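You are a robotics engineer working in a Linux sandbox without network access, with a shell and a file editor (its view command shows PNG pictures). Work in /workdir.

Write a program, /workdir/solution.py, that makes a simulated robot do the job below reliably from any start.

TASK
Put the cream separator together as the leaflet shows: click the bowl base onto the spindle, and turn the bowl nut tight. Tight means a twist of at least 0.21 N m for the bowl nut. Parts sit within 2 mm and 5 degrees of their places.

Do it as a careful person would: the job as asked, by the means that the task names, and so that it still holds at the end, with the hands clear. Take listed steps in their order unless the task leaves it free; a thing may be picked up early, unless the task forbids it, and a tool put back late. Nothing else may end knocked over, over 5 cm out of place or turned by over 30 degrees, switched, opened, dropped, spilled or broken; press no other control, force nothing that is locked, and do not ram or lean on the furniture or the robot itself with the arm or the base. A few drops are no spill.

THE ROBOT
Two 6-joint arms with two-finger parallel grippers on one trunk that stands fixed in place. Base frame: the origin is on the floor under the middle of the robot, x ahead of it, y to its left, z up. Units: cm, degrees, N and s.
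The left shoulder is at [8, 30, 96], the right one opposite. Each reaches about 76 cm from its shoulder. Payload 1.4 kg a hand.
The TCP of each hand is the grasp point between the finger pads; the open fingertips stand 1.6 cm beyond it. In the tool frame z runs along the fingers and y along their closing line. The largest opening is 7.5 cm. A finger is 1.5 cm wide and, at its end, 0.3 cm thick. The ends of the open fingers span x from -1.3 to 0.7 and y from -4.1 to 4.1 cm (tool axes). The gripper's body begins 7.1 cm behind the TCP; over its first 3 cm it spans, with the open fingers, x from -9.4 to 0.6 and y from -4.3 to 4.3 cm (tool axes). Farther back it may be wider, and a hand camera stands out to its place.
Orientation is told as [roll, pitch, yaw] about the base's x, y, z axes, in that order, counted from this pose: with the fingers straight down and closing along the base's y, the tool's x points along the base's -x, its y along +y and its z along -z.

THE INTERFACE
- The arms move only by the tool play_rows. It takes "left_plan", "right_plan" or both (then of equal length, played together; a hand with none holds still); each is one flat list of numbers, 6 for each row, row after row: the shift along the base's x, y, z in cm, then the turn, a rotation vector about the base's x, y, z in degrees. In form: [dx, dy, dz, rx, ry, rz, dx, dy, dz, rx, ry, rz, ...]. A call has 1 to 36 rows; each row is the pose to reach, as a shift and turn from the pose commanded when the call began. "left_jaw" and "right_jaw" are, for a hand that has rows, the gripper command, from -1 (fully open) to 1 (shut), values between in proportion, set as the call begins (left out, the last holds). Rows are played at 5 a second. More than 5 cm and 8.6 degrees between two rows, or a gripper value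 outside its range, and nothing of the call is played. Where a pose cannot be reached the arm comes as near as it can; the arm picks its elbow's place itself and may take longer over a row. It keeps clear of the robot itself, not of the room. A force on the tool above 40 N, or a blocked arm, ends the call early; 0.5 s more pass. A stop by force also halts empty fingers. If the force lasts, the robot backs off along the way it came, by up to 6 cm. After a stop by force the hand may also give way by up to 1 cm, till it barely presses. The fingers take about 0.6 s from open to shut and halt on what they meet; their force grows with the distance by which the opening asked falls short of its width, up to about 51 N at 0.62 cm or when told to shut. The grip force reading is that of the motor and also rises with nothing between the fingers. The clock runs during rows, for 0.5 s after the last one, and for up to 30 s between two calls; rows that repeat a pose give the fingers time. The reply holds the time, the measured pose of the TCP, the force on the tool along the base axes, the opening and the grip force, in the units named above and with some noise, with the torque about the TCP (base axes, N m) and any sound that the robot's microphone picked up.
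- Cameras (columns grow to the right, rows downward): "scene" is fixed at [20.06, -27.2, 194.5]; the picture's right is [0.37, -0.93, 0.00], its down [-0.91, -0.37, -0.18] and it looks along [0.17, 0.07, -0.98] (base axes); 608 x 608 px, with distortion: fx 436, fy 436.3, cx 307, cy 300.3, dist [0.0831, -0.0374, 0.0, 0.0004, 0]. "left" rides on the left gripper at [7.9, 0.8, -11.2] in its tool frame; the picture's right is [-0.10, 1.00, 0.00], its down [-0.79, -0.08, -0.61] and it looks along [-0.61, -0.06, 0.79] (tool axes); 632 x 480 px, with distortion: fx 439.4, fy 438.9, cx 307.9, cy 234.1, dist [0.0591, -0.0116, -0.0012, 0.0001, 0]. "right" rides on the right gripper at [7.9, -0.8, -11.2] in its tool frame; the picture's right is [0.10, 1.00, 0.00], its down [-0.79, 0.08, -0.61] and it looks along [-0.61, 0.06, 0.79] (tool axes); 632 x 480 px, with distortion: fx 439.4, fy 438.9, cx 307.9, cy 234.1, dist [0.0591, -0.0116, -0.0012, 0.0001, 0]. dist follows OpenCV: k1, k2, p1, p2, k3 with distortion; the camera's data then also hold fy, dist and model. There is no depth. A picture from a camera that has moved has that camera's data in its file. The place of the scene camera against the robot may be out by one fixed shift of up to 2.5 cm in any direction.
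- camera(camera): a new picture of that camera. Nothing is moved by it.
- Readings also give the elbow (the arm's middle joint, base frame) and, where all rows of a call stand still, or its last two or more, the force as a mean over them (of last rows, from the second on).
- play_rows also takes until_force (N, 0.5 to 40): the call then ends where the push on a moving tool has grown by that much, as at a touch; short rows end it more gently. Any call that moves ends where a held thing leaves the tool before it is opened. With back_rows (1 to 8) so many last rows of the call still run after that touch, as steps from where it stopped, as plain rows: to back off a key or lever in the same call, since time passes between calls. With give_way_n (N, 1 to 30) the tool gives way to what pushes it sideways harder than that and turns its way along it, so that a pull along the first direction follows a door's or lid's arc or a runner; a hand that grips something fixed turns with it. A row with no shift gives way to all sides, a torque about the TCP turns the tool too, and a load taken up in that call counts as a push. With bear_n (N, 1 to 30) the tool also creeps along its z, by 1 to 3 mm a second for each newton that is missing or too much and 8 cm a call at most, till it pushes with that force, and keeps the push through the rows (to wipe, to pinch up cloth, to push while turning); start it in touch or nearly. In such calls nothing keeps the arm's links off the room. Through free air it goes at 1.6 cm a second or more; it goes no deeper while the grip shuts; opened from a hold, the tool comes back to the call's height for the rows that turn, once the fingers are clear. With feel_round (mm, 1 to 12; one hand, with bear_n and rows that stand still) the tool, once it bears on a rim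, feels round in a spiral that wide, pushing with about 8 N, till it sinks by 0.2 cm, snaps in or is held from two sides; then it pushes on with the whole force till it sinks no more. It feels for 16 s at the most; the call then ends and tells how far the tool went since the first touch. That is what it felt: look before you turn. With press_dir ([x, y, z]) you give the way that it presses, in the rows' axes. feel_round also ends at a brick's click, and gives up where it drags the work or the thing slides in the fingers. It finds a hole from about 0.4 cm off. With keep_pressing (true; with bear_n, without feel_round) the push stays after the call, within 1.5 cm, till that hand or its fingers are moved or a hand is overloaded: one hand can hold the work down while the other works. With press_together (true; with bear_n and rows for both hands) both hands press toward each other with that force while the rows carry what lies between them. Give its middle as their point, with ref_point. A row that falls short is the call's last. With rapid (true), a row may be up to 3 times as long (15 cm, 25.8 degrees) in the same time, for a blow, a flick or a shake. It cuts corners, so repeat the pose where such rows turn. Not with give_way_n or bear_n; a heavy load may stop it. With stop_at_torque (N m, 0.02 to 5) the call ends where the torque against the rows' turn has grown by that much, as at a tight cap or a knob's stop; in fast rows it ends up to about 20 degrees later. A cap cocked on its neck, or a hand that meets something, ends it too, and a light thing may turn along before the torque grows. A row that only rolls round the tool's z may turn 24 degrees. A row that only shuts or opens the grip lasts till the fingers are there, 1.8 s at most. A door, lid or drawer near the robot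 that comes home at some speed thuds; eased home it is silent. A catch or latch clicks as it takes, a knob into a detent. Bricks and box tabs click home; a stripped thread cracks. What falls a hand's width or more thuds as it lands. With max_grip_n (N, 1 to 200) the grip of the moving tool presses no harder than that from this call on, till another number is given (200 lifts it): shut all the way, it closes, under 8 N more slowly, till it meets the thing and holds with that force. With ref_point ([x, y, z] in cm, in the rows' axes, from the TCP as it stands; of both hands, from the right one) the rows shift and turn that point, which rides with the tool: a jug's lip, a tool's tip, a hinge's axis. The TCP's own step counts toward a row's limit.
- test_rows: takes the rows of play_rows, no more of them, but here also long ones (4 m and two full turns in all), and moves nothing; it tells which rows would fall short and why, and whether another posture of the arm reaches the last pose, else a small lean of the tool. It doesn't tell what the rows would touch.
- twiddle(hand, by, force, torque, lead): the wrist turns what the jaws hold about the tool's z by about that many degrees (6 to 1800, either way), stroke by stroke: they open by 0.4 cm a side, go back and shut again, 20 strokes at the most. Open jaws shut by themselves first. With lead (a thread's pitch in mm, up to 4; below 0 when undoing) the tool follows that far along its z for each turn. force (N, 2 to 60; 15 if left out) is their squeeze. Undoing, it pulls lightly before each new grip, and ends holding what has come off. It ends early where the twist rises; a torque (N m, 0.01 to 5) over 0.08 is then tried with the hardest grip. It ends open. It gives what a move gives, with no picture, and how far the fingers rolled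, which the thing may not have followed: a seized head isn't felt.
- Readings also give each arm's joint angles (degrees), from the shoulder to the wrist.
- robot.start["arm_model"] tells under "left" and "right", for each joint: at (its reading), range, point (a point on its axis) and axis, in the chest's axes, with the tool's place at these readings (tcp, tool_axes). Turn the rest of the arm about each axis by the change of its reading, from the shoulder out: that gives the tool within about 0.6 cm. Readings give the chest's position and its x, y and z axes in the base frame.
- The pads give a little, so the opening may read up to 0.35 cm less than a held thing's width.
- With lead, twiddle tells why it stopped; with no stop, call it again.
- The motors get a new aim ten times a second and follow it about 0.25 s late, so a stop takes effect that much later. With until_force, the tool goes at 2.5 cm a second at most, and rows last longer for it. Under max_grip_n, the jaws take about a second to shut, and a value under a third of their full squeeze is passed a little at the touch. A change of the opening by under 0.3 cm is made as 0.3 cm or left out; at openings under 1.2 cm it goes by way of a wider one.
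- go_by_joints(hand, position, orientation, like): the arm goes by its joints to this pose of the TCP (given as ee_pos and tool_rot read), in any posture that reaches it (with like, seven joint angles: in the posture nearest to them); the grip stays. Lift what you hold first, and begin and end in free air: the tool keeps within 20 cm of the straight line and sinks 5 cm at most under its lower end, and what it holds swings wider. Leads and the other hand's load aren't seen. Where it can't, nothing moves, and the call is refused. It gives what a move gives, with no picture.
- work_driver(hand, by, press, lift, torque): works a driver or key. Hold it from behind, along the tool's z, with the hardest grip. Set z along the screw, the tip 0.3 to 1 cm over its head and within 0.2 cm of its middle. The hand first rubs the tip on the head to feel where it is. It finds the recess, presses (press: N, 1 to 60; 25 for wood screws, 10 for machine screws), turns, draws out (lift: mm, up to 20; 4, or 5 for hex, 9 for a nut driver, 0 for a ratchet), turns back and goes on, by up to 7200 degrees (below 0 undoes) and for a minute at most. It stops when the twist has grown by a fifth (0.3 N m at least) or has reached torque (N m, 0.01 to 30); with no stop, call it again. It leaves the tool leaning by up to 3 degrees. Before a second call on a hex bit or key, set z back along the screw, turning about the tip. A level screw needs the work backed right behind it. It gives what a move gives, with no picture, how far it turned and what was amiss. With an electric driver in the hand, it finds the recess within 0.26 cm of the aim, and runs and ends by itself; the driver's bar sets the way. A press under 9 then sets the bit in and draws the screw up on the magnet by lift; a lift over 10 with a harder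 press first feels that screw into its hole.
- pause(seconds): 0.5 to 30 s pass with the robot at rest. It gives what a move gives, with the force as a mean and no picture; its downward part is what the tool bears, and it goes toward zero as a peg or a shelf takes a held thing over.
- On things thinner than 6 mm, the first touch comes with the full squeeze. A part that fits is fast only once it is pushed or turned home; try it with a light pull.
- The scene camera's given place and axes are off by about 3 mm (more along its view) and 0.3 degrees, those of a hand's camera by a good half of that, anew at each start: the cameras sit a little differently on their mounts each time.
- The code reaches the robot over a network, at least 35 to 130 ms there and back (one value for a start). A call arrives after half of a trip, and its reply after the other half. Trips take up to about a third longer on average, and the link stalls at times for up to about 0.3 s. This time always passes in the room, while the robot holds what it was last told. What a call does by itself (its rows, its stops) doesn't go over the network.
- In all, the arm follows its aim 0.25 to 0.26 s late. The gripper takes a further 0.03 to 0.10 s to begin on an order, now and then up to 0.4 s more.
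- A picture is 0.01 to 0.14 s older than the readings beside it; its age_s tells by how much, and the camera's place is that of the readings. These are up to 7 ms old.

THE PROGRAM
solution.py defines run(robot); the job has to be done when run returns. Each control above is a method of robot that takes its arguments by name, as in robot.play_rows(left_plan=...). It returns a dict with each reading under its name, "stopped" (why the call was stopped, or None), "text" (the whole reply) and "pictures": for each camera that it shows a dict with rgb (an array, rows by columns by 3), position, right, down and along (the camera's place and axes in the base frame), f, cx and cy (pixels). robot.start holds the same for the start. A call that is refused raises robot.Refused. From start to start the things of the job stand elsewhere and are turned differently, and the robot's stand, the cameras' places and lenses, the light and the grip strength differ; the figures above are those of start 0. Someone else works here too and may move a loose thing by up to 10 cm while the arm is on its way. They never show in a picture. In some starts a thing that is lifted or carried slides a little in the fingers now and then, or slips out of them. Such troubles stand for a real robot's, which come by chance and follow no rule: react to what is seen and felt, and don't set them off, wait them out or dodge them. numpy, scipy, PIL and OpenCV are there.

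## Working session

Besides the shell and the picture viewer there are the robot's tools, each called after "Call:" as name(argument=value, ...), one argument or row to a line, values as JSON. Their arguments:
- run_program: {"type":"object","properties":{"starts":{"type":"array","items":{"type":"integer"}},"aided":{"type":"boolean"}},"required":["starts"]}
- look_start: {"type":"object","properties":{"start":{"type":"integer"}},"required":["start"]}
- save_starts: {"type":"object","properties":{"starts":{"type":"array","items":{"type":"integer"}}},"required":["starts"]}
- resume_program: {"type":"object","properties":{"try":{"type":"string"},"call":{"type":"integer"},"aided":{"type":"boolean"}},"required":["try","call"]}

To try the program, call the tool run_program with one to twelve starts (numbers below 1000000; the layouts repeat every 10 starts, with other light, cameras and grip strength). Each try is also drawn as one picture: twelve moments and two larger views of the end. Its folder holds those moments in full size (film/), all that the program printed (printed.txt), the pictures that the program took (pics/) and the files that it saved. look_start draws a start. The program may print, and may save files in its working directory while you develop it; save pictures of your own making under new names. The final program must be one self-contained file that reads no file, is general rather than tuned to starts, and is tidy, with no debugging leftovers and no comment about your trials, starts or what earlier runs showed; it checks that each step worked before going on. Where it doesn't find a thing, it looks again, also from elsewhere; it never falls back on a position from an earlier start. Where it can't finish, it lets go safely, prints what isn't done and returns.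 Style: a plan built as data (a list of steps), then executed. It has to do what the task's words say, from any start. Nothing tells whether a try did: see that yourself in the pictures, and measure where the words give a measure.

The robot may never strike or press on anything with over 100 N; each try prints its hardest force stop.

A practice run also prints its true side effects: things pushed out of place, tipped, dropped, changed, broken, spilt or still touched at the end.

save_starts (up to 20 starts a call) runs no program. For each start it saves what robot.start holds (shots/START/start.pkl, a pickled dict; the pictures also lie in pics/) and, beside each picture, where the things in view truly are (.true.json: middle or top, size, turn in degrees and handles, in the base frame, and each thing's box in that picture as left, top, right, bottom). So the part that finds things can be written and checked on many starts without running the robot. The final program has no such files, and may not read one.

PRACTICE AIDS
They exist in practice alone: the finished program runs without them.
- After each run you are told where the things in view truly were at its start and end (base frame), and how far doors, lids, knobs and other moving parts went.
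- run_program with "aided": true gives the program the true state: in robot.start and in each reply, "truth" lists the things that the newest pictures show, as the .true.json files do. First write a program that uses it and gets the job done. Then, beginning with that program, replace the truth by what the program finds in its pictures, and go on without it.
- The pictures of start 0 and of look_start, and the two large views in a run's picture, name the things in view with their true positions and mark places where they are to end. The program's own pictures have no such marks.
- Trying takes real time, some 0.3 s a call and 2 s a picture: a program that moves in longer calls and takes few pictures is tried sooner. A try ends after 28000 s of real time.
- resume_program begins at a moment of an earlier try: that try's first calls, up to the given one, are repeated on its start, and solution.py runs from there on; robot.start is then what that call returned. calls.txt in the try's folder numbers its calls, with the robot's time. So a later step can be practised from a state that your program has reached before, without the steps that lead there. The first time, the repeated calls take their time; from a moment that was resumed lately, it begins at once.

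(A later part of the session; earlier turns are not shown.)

```bash
cd /workdir && ls && cat build.py && wc -l src/*.py && cat src/a_geometry.py src/b_shapes.py
```

```text
__pycache__
ba0.py
ba1.pkl
ba1.py
ba2.py
ba3.pkl
ba3.py
build.py
col.py
crop.py
devlib.py
err1.py
err2.py
err3.py
errdata.pkl
find20.pkl
find25.pkl
fingers.py
geo.py
gt.pkl
kin.py
leaf.py
main.py
pics
poses0.pkl
poses12.pkl
poses2.pkl
poses22.pkl
prof0.py
prof1.py
runs
shots
solution.py
src
start0
t_block.py
t_col.py
t_col2.py
t_find.py
t_fing.py
t_w.py
tile.py
v
vis.py
import glob
src=''.join(open(f).read() for f in sorted(glob.glob('/workdir/src/*.py'))).rstrip()+'\n'
open('/workdir/main.py','w').write(src)
   98 src/a_geometry.py
  190 src/b_shapes.py
  340 src/c_picture.py
  329 src/d_arm.py
  169 src/e_world.py
 1126 total
"""Puts the cream separator together.

The parts are found in the scene picture and measured in the hands' pictures by their outlines.
The same pictures teach a filter how far each arm's readings are off. Units: cm, degrees, N.
"""
import itertools
import math
from dataclasses import dataclass

import cv2
import numpy as np
from scipy.spatial.transform import Rotation

TABLE = 74.0
UP = np.array([0.0, 0.0, 1.0])
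FINGERS_DOWN = np.diag([-1.0, 1.0, -1.0])
HANDS = ("right", "left")


class Trouble(Exception):
    """A step that did not work."""


# ---------------------------------------------------------------- geometry

def spin(vector):
    """The rotation matrices of rotation vectors in degrees."""
    x, y, z = np.moveaxis(np.radians(np.asarray(vector, float)), -1, 0)
    angle = np.sqrt(x * x + y * y + z * z)[..., None, None] + 1e-12
    zero = np.zeros_like(x)
    cross = np.stack([zero, -z, y, z, zero, -x, -y, x, zero], -1).reshape(x.shape + (3, 3)) / angle
    return np.eye(3) + np.sin(angle) * cross + (1 - np.cos(angle)) * (cross @ cross)


def frame(axes, place):
    """Poses as 4 x 4 matrices."""
    axes, place = np.asarray(axes, float), np.asarray(place, float)
    pose = np.zeros(np.broadcast_shapes(axes.shape[:-2], place.shape[:-1]) + (4, 4))
    pose[..., :3, :3], pose[..., :3, 3], pose[..., 3, 3] = axes, place, 1
    return pose


def upright(place, yaw=0.0):
    return frame(spin(UP * yaw), place)


def pitched(place, yaw, pitch):
    """A tool pose whose fingers lean forward from straight down and close along a level line."""
    return frame(spin(UP * yaw) @ spin([0, -pitch, 0]) @ FINGERS_DOWN, place)


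def raised(pose, height):
    return frame(pose[..., :3, :3], pose[..., :3, 3] + np.multiply.outer(height, UP))


def nudged(pose, step):
    """The pose after a shift and a turn about its own origin, both in base axes."""
    return frame(spin(step[..., 3:]) @ pose[..., :3, :3], pose[..., :3, 3] + step[..., :3])


def step_between(start, end):
    turn = end[..., :3, :3] @ np.swapaxes(start[..., :3, :3], -1, -2)
    shift = end[..., :3, 3] - start[..., :3, 3]
    vector = Rotation.from_matrix(turn.reshape(-1, 3, 3)).as_rotvec(degrees=True)
    return np.concatenate([shift, vector.reshape(shift.shape)], -1)


def carry(pose, points):
    """Points of the pose's frame in the frame outside it."""
    return points @ np.swapaxes(pose[..., :3, :3], -1, -2) + (
        pose[:3, 3] if pose.ndim == 2 else pose[..., None, :3, 3])


def within(pose, points):
    return (points - pose[:3, 3]) @ pose[:3, :3]


def squared_up(axes):
    u, _, v = np.linalg.svd(np.array(axes, float).T)
    return u @ v


def wrap(angle):
    return (angle + 180) % 360 - 180


def bearing(vector):
    return math.degrees(math.atan2(vector[1], vector[0]))


def tilt_of(pose):
    return math.degrees(math.acos(np.clip(pose[2, 2], -1, 1)))


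def length(vector):
    return np.linalg.norm(vector, axis=-1)


# ---------------------------------------------------------------- the parts' shapes

@dataclass
class Block:
    """A box on a turned body, by its extents in the body's frame. Only a sharp one's edges are looked for."""
    x: tuple
    y: tuple
    z: tuple
    colour: str
    sharp: bool = True

    def __post_init__(self):
        self.low, self.high = np.array([self.x, self.y, self.z], float).T

    def corners(self, height):
        return np.array([[self.x[i], self.y[j], height] for i, j in ((0, 0), (1, 0), (1, 1), (0, 1))])

    def edges(self):
        """The ends of each edge and the direction that it is seen from."""
        foot, top = map(self.corners, self.z)
        for i in range(4 if self.sharp else 0):
            yield top[i - 1], top[i], UP
            side = np.cross(foot[i] - foot[i - 1], UP)
            yield foot[i - 1], foot[i], side / length(side)

    def clearance(self, points):
        beyond = np.maximum(self.low - points, points - self.high)
        return length(np.maximum(beyond, 0)) + np.minimum(beyond.max(-1), 0)

    def hides(self, points, eye):
        way = eye - points + 1e-9
        ends = np.array([(self.low - points) / way, (self.high - points) / way])
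        return np.maximum(ends.min(0).max(-1), 1e-4) < np.minimum(ends.max(0).min(-1), 1)


class Shape:
    """A turned body. Its section is a list of corners (radius, height), counter-clockwise."""

    def __init__(self, colour, section, blocks=()):
        self.colour, self.blocks = colour, blocks
        self.corners = np.array(section, float).reshape(-1, 2)
        self.sides = np.roll(self.corners, -1, 0) - self.corners
        self.normals = self.sides[:, ::-1] * [1, -1] / length(self.sides)[:, None]
        self.radius, self.height = self.corners.max(0, initial=0)
        self.height = max([self.height] + [block.z[1] for block in blocks])
        self.span = max([self.radius] + [length(block.corners(0)).max() for block in blocks])

    def hides(self, points, eye):
        """Which points the body hides from the eye; all in its own frame."""
        hidden = np.zeros(len(points), bool)
        middle, way = UP * self.height / 2, eye - points
        share = np.clip(((middle - points) * way).sum(1) / (way * way).sum(1), 0, 1)
        near = length(points + share[:, None] * way - middle) < math.hypot(self.span, self.height / 2)
        if near.any():
            hidden[near] = self._crosses(points[near], way[near])
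            for block in self.blocks:
                hidden[near] |= block.hides(points[near], eye)
        return hidden

    def _crosses(self, points, way):
        (r, z), (dr, dz) = self.corners.T, self.sides.T
        flat = np.abs(dz) < 1e-3
        slope = dr / np.where(flat, 1, dz)
        pp, pw, ww = ((a[:, :2] * b[:, :2]).sum(1)[:, None] for a, b in ((points, points), (points, way), (way, way)))
        height, climb = points[:, 2:], way[:, 2:] + 1e-9
        r0, r1 = r + slope * (height - z), slope * climb
        a, b, c = ww - r1 * r1 + 1e-9, pw - r0 * r1, pp - r0 * r0
        root = np.sqrt(np.maximum(b * b - a * c, 0))
        hit = np.zeros(a.shape, bool)
        for t in ((-b - root) / a, (-b + root) / a):
            rise = height + t * climb - z
            hit |= ~flat & (root > 0) & (t > 1e-4) & (t < 1) & (rise * (rise - dz) < 0)
        t = (z - height) / climb
        out = np.sqrt(np.maximum(pp + 2 * t * pw + t * t * ww, 0)) - r
        return (hit | flat & (t > 1e-4) & (t < 1) & (out * (out - dr) < 0)).any(1)

    def outline(self, eye, gap, section=True, blocks=True):
        """Points a gap apart on the edges that the eye sees: place, tangent and the way out of the body."""
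        rows = [np.zeros((0, 3, 3))]
        reach, toward = math.hypot(*eye[:2]) + 1e-6, math.atan2(eye[1], eye[0])
        for i, ((r, z), side, normal) in enumerate(zip(self.corners, self.sides, self.normals) if section else ()):
            if r > 0:
                angles = toward + np.linspace(0, 2 * math.pi, int(np.clip(2 * math.pi * r / gap, 10, 160)), False)
                out = normal + self.normals[i - 1]
                round_about = turned([1, 0], angles + math.pi / 2)
                rows.append(np.stack([turned([r, z], angles), round_about, turned(out / length(out), angles)], 1))
            count = int(length(side) / gap)
            grazing = (r - normal[1] * (eye[2] - z) / max(normal[0], 1e-6)) / reach
            if normal[0] > 0.1 and abs(grazing) < 0.98 and count:
                places = [r, z] + np.outer((np.arange(count) + 0.5) / count, side)
                for angle in toward + np.array([1, -1]) * math.acos(grazing):
                    angles = np.full(count, angle)
                    rows.append(np.stack([turned(v, angles) for v in (places, side / length(side), normal)], 1))
        for block in self.blocks if blocks else ():
            for start, end, out in block.edges():
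                count = int(length(end - start) / gap)
                places = start + np.outer((np.arange(count) + 0.5) / max(count, 1), end - start)
                rows.append(np.stack(np.broadcast_arrays(places, (end - start) / length(end - start), out), 1))
        rows = np.concatenate(rows)
        return rows[~self.hides(rows[:, 0] + 0.04 * rows[:, 2], eye)]

    def surface(self, gap):
        """Points a gap apart all over the turned body, and their normals."""
        rows = [np.zeros((0, 2, 3))]
        for corner, side, normal in zip(self.corners, self.sides, self.normals):
            rings = math.ceil(length(side) / gap)
            for ring in range(rings):
                place = corner + side * (ring + 0.5) / rings
                count = round(2 * math.pi * place[0] * length(side) / rings / gap ** 2)
                angles = 2.4 * len(rows) + np.linspace(0, 2 * math.pi, count, False)
                rows.append(np.stack([turned(place, angles), turned(normal, angles)], 1))
        return np.concatenate(rows)

    def hull(self):
        """Points that stand for the body where it must keep clear of others."""
        angles = np.linspace(0, 2 * math.pi, 16, False)
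        tips = [block.corners(z) * [share, 1, 1] for block in self.blocks for z in block.z for share in (1, .8)]
        return np.concatenate([turned(corner, angles) for corner in self.corners] + tips)

    def clearance(self, points):
        """How far points of its own frame are from the body; below 0 inside it."""
        gaps = np.full(points.shape[:-1], np.inf)
        if len(self.corners):
            offsets = np.stack([length(points[..., :2]), points[..., 2]], -1)[..., None, :] - self.corners
            share = np.clip((offsets * self.sides).sum(-1) / (self.sides ** 2).sum(-1), 0, 1)
            gaps = length(offsets - share[..., None] * self.sides).min(-1)
            level = offsets[..., 1] / (self.sides[:, 1] + 1e-9)
            crossings = ((level >= 0) & (level < 1) & (offsets[..., 0] < level * self.sides[:, 0])).sum(-1)
            gaps = np.where(crossings % 2, -gaps, gaps)
        for block in self.blocks:
            gaps = np.minimum(gaps, block.clearance(points))
        return gaps


def turned(section_points, angles):
    """Points or directions (radius, height) of a section, turned about the axis by angles in radians."""
    r, z = np.moveaxis(np.asarray(section_points, float), -1, 0)
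    return np.stack(np.broadcast_arrays(r * np.cos(angles), r * np.sin(angles), z), -1)


def channel(end, half, height, colour):
    """A spout's channel: two walls and a floor."""
    walls = [Block((5.3, end), sides, (.47, height), colour) for sides in ((-half, .22 - half), (half - .22, half))]
    return walls + [Block((5.3, end), (-half, half), (.48, .7), colour, False)]


SHAPES = {
    "drive unit": Shape("red", [(0, .78), (4.37, .78), (4.37, 7.02), (5.59, 7.02), (5.59, 7.8), (4.57, 7.8),
                                (4.57, 8.16), (4.3, 8.45), (4.2, 8.45), (4.2, 7.8), (.98, 7.8), (.98, 8.15),
                                (.47, 8.15), (.47, 9.3), (.3, 9.53), (0, 9.53)],
                        [Block((-5.37, 5.37), (-6.14, 6.14), (0, .76), "red"),
                         Block((4.4, 8.8), (-.8, .8), (1, 6.5), "steel", False),
                         Block((8.8, 14), (-1, 1), (1, 3), "wood", False)]),
    "bowl base": Shape("steel", [(0, 0), (3.18, 0), (3.18, .74), (2.55, .74), (2.55, 1.65), (.8, 1.65), (.8, 9.5),
                                 (.64, 9.72), (0, 9.72)]),
    "bowl seal": Shape("red", [(2.75, 0), (3.14, 0), (3.14, .39), (2.75, .39)]),
    "milk distributor": Shape("brass", [(.85, 0), (2.48, 0), (2.48, .3), (1.5, 1.39), (1.18, 1.39), (1.18, 5.2),
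                                        (1.02, 5.4), (.85, 5.4)]),
    "cone disc": Shape("steel", [(2.3, 0), (2.48, 0), (2.48, .3), (1.55, 1.33), (1.25, 1.33), (1.25, 1.1)]),
    "top disc": Shape("blue", [(2.3, 0), (2.48, 0), (2.48, .3), (1.54, 1.25), (1.54, 3), (1.24, 3), (1.24, 1.1)]),
    "bowl hood": Shape("steel", [(2.77, 0), (3.13, 0), (3.13, 4.18), (1.99, 5.31), (1.99, 7.2), (.85, 7.2),
                                 (.85, 6.8), (1.66, 6.8), (1.66, 5.2), (2.77, 3.9)]),
    "bowl nut": Shape("brass", [(.83, 0), (1.59, 0), (1.59, 1.24), (.83, 1.24)]),
    "bowl guard": Shape("red", [(4.68, 0), (5.04, 0), (5.04, 5.4), (4.68, 5.4)]),
    "skim spout": Shape("steel", [(4.2, 0), (4.55, 0), (4.55, .47), (5.47, .47), (5.47, 2.43), (5.19, 2.43),
                                  (5.19, .8), (3.83, .8), (2.6, 1.83), (2.48, 1.83), (3.5, .47), (4.2, .47)],
                        channel(10.9, 1.15, 1.68, "steel")),
    "cream spout": Shape("brass", [(4.75, 0), (5.05, 0), (5.05, .47), (5.47, .47), (5.47, 2.41), (5.2, 2.41),
                                   (5.2, .82), (2.55, .82), (2.55, 1.82), (2.16, 1.82), (2.16, .55), (4.75, .55)],
                         channel(9.6, .72, 1.75, "brass")),
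    "float chamber": Shape("steel", [(0, 0), (5.03, 0), (5.03, .47), (5.5, .47), (5.5, .72), (2.58, 1.39),
                                     (2.58, 1.65), (3.15, 1.65), (3.15, 4.5), (2.9, 4.5), (2.9, 1.95), (0, 1.95)]),
    "milk float": Shape("white", [(0, 0), (2.59, 0), (2.59, .7), (.7, .92), (.7, 2.04), (0, 2.04)]),
    "milk tank": Shape("steel", [(0, 0), (2.75, 0), (2.75, .59), (3.6, .59), (6.9, 3.45), (6.9, 6.54), (6.48, 6.54),
                                 (6.48, 3.5), (3.4, .94), (1.06, .94), (1.06, 2.52), (.69, 2.52), (.69, .94),
                                 (0, .94)]),
    "tank stopper": Shape("black", [(0, 0), (.58, 0), (.58, 6.53), (1.11, 6.53), (1.11, 7.7), (.9, 7.89), (0, 7.89)]),
    "holder": Shape("wood", [(0, 0), (2.39, 0), (2.39, .67), (1.39, .67), (1.39, 2.93), (.7, 2.93), (.7, .67),
                             (0, .67)]),
    "peg": Shape("wood", [(0, .8), (2.1, .8), (2.1, 2.1), (1.17, 2.1), (1.17, 3.3), (0, 3.3)],
                 [Block((-4.2, 4.2), (-4.2, 4.2), (0, .8), "wood", False)]),
    "seal stand": Shape("wood", [], [Block((-2.96, 2.96), (-3.76, 3.76), (0, .77), "wood"),
                                     Block((-.68, .68), (-3.78, 3.78), (.77, 1.98), "wood")]),
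}

# What a part waits on, and how high above the table its foot is then.
STANDS = {"bowl seal": ("seal stand", 2.0), "cone disc": ("peg", 2.1), "top disc": ("peg", 2.1),
          "tank stopper": ("holder", .67)}
```

```bash
cd /workdir && cat src/c_picture.py
```

```text
# ---------------------------------------------------------------- pictures

# Each colour as log(red / green), log(blue / green) and log(brightness / the table's), then their spreads.
COLOURS = {
    "table": (-.17, -.035, -.1, .05, .05, .45),
    "steel": (.01, -.01, .3, .07, .07, .6),
    "white": (.01, -.03, .8, .05, .05, .3),
    "black": (.02, -.02, -.7, .10, .10, .3),
    "red": (.85, -.13, -.1, .26, .10, .5),
    "brass": (.25, -.85, -.1, .15, .32, .6),
    "wood": (.23, -.27, .3, .07, .08, .4),
    "blue": (-.35, .4, 0, .17, .12, .5),
}
WAYS = 8
SURE = 0.3


def slopes_of(rgb, blur):
    soft = 8 * np.sqrt(cv2.GaussianBlur(rgb.astype(np.float32), (0, 0), blur) + 6)
    return [cv2.Sobel(soft, cv2.CV_32F, dx, 1 - dx, scale=1 / 8) for dx in (1, 0)]


class Picture:
    """A picture with its lens, its camera's pose and the pixels that the robot does not cover."""

    def __init__(self, shot):
        self.rgb = shot["rgb"]
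        self.size = np.array(self.rgb.shape[1::-1])
        self.focal = np.array([shot["f"], shot.get("fy", shot["f"])])
        self.centre = np.array([shot["cx"], shot["cy"]])
        self.lens = np.array(shot.get("dist", np.zeros(5)), float)
        self.pose = frame(squared_up([shot["right"], shot["down"], shot["along"]]), shot["position"])
        self.free = np.ones(self.rgb.shape[:2], np.uint8)
        self.slopes = slopes_of(self.rgb, 0.7)
        self.layers = {}

    @property
    def eye(self):
        return self.pose[:3, 3]

    def depth(self, points):
        return (points - self.eye) @ self.pose[:3, 2]

    def scale(self, point):
        """Pixels to the centimetre at a point."""
        return self.focal[0] / max(length(point - self.eye), 5)

    def project(self, points):
        local = within(self.pose, points)
        x, y = (np.clip(local[..., i] / np.maximum(local[..., 2], 1e-3), -1.4, 1.4) for i in (0, 1))
        k1, k2, p1, p2, k3 = self.lens
        r = x * x + y * y
        grow = 1 + np.minimum(r, 1.5) * k1 + np.minimum(r, 1.5) ** 2 * (k2 + np.minimum(r, 1.5) * k3)
        return self.centre + self.focal * np.stack([x * grow + 2 * p1 * x * y + p2 * (r + 2 * x * x),
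                                                    y * grow + p1 * (r + 2 * y * y) + 2 * p2 * x * y], -1)

    def at_height(self, pixels, height):
        """The points of a level plane that the pixels show."""
        matrix = np.array([[self.focal[0], 0, self.centre[0]], [0, self.focal[1], self.centre[1]], [0, 0, 1]])
        flat = cv2.undistortPoints(np.array(pixels, float).reshape(-1, 1, 2), matrix, self.lens).reshape(-1, 2)
        rays = np.c_[flat, np.ones(len(flat))] @ self.pose[:3, :3].T
        return self.eye + rays * ((height - self.eye[2]) / np.minimum(rays[:, 2:], -1e-3))

    def cover(self, points, margin):
        """Marks what lies behind the hull of the points as unseen."""
        hull = cv2.convexHull(np.round(self.project(points)).astype(np.int32))
        cv2.fillConvexPoly(self.free, hull, 0)
        cv2.polylines(self.free, [hull], True, 0, 2 * margin)

    def shows(self, pixels):
        cell = np.round(pixels).astype(int)
        kept = np.clip(cell, 3, self.size - 4)
        return (cell == kept).all(-1) & (self.free[kept[..., 1], kept[..., 0]] > 0)

    def across(self, points, tangents):
        """Where edge points show, and the directions across the edges there."""
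        pixels = self.project(points)
        along = self.project(points + 0.01 * tangents) - pixels
        return pixels, along[:, ::-1] * [1, -1] / (length(along)[:, None] + 1e-12)

    def nearest_edges(self, pixels, normals, reach):
        """How far along each normal a clear edge lies, and how clear it is."""
        steps = np.arange(-reach - 0.5, reach + 0.6, 0.5)
        line = pixels[:, None] + steps[:, None] * normals[:, None]
        total = 0
        for aside in (-1.5, 0, 1.5):
            spots = (line + aside * (normals[:, ::-1] * [-1, 1])[:, None]).astype(np.float32)
            for slope, share in zip(self.slopes, normals.T):
                total = total + cv2.remap(slope, spots, None, cv2.INTER_LINEAR) * share[:, None, None]
        strength = np.sqrt((total ** 2).mean(2)) / 3 * self.shows(line)
        before, here, after = strength[:, :-2], strength[:, 1:-1], strength[:, 2:]
        merit = (here >= before) & (here > after) & (before > 0) & (after > 0)
        merit = merit * np.minimum(here, 6 + 0.15 * here) * np.exp(-(steps[1:-1] / reach) ** 2)
        best = np.arange(len(pixels)), merit.argmax(1)
        bend = np.minimum(before[best] - 2 * here[best] + after[best], -1e-6)
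        fine = np.clip(0.25 * (before[best] - after[best]) / bend, -0.3, 0.3)
        return steps[1:-1][best[1]] + fine, here[best] * (merit[best] > 0)

    def outline(self, shape, pose, others):
        """The points of a shape's outline, in its own frame, that this picture should show."""
        local = shape.outline(within(pose, self.eye), 4 / self.scale(pose[:3, 3]))
        points, _, out = np.moveaxis(placed(local, pose), 1, 0)
        seen = self.shows(self.project(points)) & (self.depth(points) > 4)
        seen[seen] = in_sight((points + 0.04 * out)[seen], self.eye, others)
        return local[seen]

    def pull(self, outline, reach, pivot):
        """Matches outline points to the picture's edges.

        Returns the normal equations for a shift and turn of the points about the pivot, and the
        share of them that lie on an edge.
        """
        points, slack = outline[:, 0], max(1.0, self.scale(outline[:, 0].mean(0)) / 22)
        reach *= slack
        pixels, normals = self.across(points, outline[:, 1])
        miss, strength = self.nearest_edges(pixels, normals, reach)
        rates = np.stack([((self.project(points + 0.01 * e) - pixels) * normals).sum(1) * 100 for e in np.eye(3)], 1)
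        rates = np.c_[rates, np.radians(np.cross(points - pivot, rates))]
        weight = np.clip((strength - 0.8) / 3, 0, 1) / (1 + (miss / (0.3 * reach)) ** 2) ** 2
        weight *= 0.4 / (1 + weight.sum() / 60) / slack ** 2
        on_edge = (np.abs(miss) < slack) & (strength > 1.2)
        return rates.T @ (rates * weight[:, None]), rates.T @ (weight * miss), on_edge.mean()

    def measure(self, shape, guess, others, pivot, spread):
        """Fits a shape's pose to the picture, from a guess with a covariance of shift and turn about the pivot.

        Returns the pose and the share of its outline that lies on edges.
        """
        joint = frame(np.eye(3), pivot)
        hung, firmness = np.linalg.inv(joint) @ guess, np.linalg.inv(spread)
        middle = carry(guess, UP * shape.height / 2)
        shifts, scores = self.match([(shape, guess)], 3 * math.sqrt(spread.diagonal()[:3].max()) * self.scale(middle), others)
        slid = self.pose[:3, :2] @ shifts[scores.argmax()] * self.depth(middle) / self.focal[0]
        fits = []
        for shift, reaches in ((np.zeros(3), (5, 4, 3, 2, 2)), (slid, (9, 7, 5, 4, 3, 2, 2))):
            moved, share = nudged(joint, np.append(shift, np.zeros(3))), 0
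            for reach in reaches:
                outline = placed(self.outline(shape, moved @ hung, others), moved @ hung)
                if len(outline) < 12:
                    share = 0
                    break
                info, draw, share = self.pull(outline, reach, moved[:3, 3])
                moved = nudged(moved, np.linalg.solve(info + firmness, draw - firmness @ step_between(joint, moved)))
            fits.append((moved @ hung, share))
        return max(fits, key=lambda fit: fit[1])

    def tones(self, rgb):
        """Log colour ratios and brightness, balanced by the table's green."""
        def logs(values):
            r, g, b = np.moveaxis(np.log(values.astype(np.float32) + 4), -1, 0)
            return np.stack([r - g, b - g, np.maximum(r, g) / 2 + g / 2], -1)

        sample = cv2.blur(self.rgb, (5, 5))[::4, ::4][self.free[::4, ::4] > 0]
        sample = logs(sample[sample[:, 1] > 25])
        sample = sample[sample[:, 1] < 0.12]
        green = sample[sample[:, 0] < np.percentile(sample[:, 0], 8) + 0.06]
        return logs(rgb) - (np.median(green, 0) - [*COLOURS["table"][:2], 0]).astype(np.float32)

    def layer(self, shrink):
        """Maps of a shrunken picture: edge evidence by direction, the odds of each colour, what is seen."""
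        if shrink not in self.layers:
            def small(image):
                how = cv2.INTER_AREA if shrink >= 1 else cv2.INTER_CUBIC
                return np.maximum(cv2.resize(image, None, fx=1 / shrink, fy=1 / shrink, interpolation=how), 0)

            rgb = small(self.rgb.astype(np.float32))
            gx, gy = slopes_of(rgb, 0.6)
            edges = [np.tanh(np.sqrt(((gx * math.cos(a) + gy * math.sin(a)) ** 2).mean(2)) / 4)
                     for a in np.arange(WAYS) * math.pi / WAYS]
            edges = [cv2.GaussianBlur(edges[i] - edges[i - WAYS // 2], (0, 0), 0.5) for i in range(WAYS)]
            tones = self.tones(cv2.GaussianBlur(rgb, (0, 0), 0.6))
            odds = np.array([np.exp(-0.5 * (((tones - c[:3]) / c[3:]) ** 2).sum(-1)) for c in COLOURS.values()])
            odds = np.minimum(2 * odds / (odds.sum(0) + 0.02), 1)
            seen = small(self.free.astype(np.float32)) > 0.9
            self.layers[shrink] = np.concatenate([edges, odds, [seen]]).astype(np.float32) * seen
        return self.layers[shrink]

    def match(self, members, radius, others=()):
        """Slides the look of some shapes, given with their poses, over the picture by up to a radius in pixels.

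        Returns the shifts and a score of up to 1 for each.
        """
        place = members[0][1][:3, 3]
        shrink = self.shrink_at(place)
        maps = self.layer(shrink)
        span = math.ceil(radius / shrink)
        shifts = np.stack(np.meshgrid(*[np.arange(-span, span + 1)] * 2), -1).reshape(-1, 2)

        def share(pixels, planes):
            cells = np.round((pixels + 0.5) / shrink - 0.5).astype(int)
            total, seen = np.zeros((2, 2 * span + 1, 2 * span + 1), np.float32)
            for (x, y), plane in zip(cells - span, planes):
                x0, y0 = max(x, 0), max(y, 0)
                x1, y1 = min(x + 2 * span + 1, maps.shape[2]), min(y + 2 * span + 1, maps.shape[1])
                if x0 < x1 and y0 < y1:
                    total[y0 - y:y1 - y, x0 - x:x1 - x] += maps[plane, y0:y1, x0:x1]
                    seen[y0 - y:y1 - y, x0 - x:x1 - x] += maps[-1, y0:y1, x0:x1]
            return (total / np.maximum(seen, 0.5 * len(cells) + 8)).ravel()

        edges, skin, planes, about = look_of(members, others, self.eye, 2.5 * shrink / self.scale(place))
        edge = share(self.project(edges[:, 0]), self.ways(edges))
        own = plane_of(members[0][0].colour)
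        colour = share(self.project(skin), planes) - 0.5 * share(self.project(about), [own] * len(about))
        return shifts * shrink, np.sqrt(np.maximum(edge, 0) * np.maximum(colour, 0))

    def glance(self, points, planes, shrink):
        """The values of a layer's maps where the points show."""
        maps = self.layer(shrink)
        cells = np.round((self.project(points) + 0.5) / shrink - 0.5).astype(int)
        kept = np.clip(cells, 0, np.array(maps.shape[:0:-1]) - 1)
        return maps[planes, kept[..., 1], kept[..., 0]] * (cells == kept).all(-1)

    def shrink_at(self, place):
        return 2.0 ** round(math.log2(max(self.scale(place), 4) / 8))

    def ways(self, outline):
        """The maps that hold the edges of an outline."""
        normals = self.across(outline[:, 0], outline[:, 1])[1]
        return np.round(np.arctan2(normals[:, 1], normals[:, 0]) / math.pi * WAYS).astype(int) % WAYS


def plane_of(colour):
    return WAYS + list(COLOURS).index(colour)


def placed(outline, pose):
    outline = outline @ pose[:3, :3].T
    outline[:, 0] += pose[:3, 3]
    return outline


def in_sight(points, eye, bodies):
    """Which points none of the bodies, each a shape and its pose, hides from the eye."""
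    seen = np.ones(len(points), bool)
    for shape, pose in bodies:
        seen[seen] = ~shape.hides(within(pose, points[seen]), within(pose, eye))
    return seen


def look_of(members, others, eye, gap):
    """The outline of a group of shapes, points on its skin with their colours' maps, and points beside it."""
    def unhidden(points):
        return in_sight(points, eye, [*members, *others])

    edges, skin, planes = [], [], []
    for shape, pose in members:
        outline = placed(shape.outline(within(pose, eye), gap, blocks=False), pose)
        edges.append(outline[unhidden(outline[:, 0] + 0.04 * outline[:, 2])])
        points, normals = np.moveaxis(shape.surface(max(shape.radius / 8, 0.3)) @ pose[:3, :3].T, 1, 0)
        points = points + pose[:3, 3] + 0.04 * normals
        facing = (normals * (eye - points)).sum(1) / length(eye - points)
        points = points[(facing > np.arange(len(points)) * 0.618 % 1) & unhidden(points)]
        skin.append(points)
        planes += [plane_of(shape.colour)] * len(points)
    shape, pose = members[0]
    angles = np.linspace(0, 2 * math.pi, 24, False)
    hole = shape.corners[:, 0].min() - 0.7
    rings = [(shape.radius + 0.8, 0), (shape.radius + 0.8, shape.height / 2)] + [(hole, 0)] * int(hole > 1)
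    about = carry(pose, np.concatenate([turned(ring, angles) for ring in rings]))
    return np.concatenate(edges), np.concatenate(skin), planes, about[unhidden(about)]


def group_at(kind, place):
    """The shapes seen where a part waits: itself and its stand, if that is round."""
    members = [(SHAPES[kind], upright(place))]
    stand, height = STANDS.get(kind, (None, 0))
    if stand and SHAPES[stand].radius and abs(place[2] - TABLE - height) < 0.5:
        members.append((SHAPES[stand], upright(place - UP * height)))
    return members


def search(picture, kind, height, low, high):
    """Where a kind of part may stand at a height between two corners of the table: (score, place), best first."""
    shape = SHAPES[kind]
    tile = min(length(np.append((np.array(low) + high) / 2, height) - picture.eye) / 8, 12)
    lift = UP * shape.height / 2
    corners = tile / 2 * np.array([[1, 1, 0], [1, -1, 0], [-1, 1, 0], [-1, -1, 0]])
    probes = np.array([[x, y, 0] for x, y in itertools.product(np.arange(-1, 1.01, 0.04), repeat=2)])
    found = []
    for x, y in itertools.product(*(np.arange(a + tile / 2, b + tile / 2, tile) for a, b in zip(low, high))):
        place = np.array([x, y, height])
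        about = place + lift + probes * (tile / 2 + shape.radius)
        tint = picture.glance(about, plane_of(shape.colour), picture.shrink_at(place))
        if picture.depth(place) < 8 or tint.mean() * (tile + 2 * shape.radius) ** 2 < 0.35 * shape.radius ** 2:
            continue
        pixel = picture.project(place + lift)
        radius = min(np.abs(picture.project(place + lift + corners) - pixel).max(), 100)
        shifts, scores = picture.match(group_at(kind, place), radius)
        places = picture.at_height(pixel + shifts, height + lift[2]) - lift
        scores = scores * (np.abs(places - place).max(1) < 0.55 * tile)
        while scores.max() > 0.25:
            best = scores.argmax()
            found.append((float(scores[best]), places[best]))
            scores = scores * (length(places - places[best]) > 2.5)
    kept = []
    for score, place in sorted(found, key=lambda hit: -hit[0]):
        if all(length(place - other) > 2.5 for _, other in kept):
            kept.append((score, place))
    return kept


def share_out(wanted, hits, taken):
    """Gives each wanted kind its best place that no other part takes up, the clearest cases first."""
    wanted, taken, given = list(wanted), list(taken), []

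    def open_hits(kind):
        return [hit for hit in hits[kind] if hit[0] > SURE and all(
            length(hit[1][:2] - place[:2]) > 0.8 * (SHAPES[kind].radius + SHAPES[other].radius)
            for other, place in taken)]

    def lead(kind):
        scores = [hit[0] for hit in open_hits(kind)] + [SURE] * 9
        return scores[0] - scores[wanted.count(kind)]

    while wanted:
        kind = max(wanted, key=lead)
        wanted.remove(kind)
        for _, place in open_hits(kind)[:1]:
            taken.append((kind, place))
            given.append((kind, place))
    return given


def facing(picture, shape, place):
    """The yaw at which a shape's blocks best fit the picture."""
    def fit(yaw):
        pose, total = upright(place, yaw), 0
        eye = within(pose, picture.eye)
        for block in shape.blocks:
            top = np.array([[x, y, block.z[1] + 0.05] for x in np.linspace(*block.x, 9)[1:-1]
                            for y in np.linspace(*block.y, 7)[1:-1]])
            top = carry(pose, top[~shape.hides(top, eye)])
            total += picture.glance(top, plane_of(block.colour), shrink).sum() / (len(top) + 3)
        edges = placed(shape.outline(eye, 0.4, section=False), pose)
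        return total + picture.glance(edges[:, 0], picture.ways(edges), shrink).sum() / (len(edges) + 3)

    shrink = picture.shrink_at(place)
    return max(np.arange(-180.0, 180, 2), key=fit)
```

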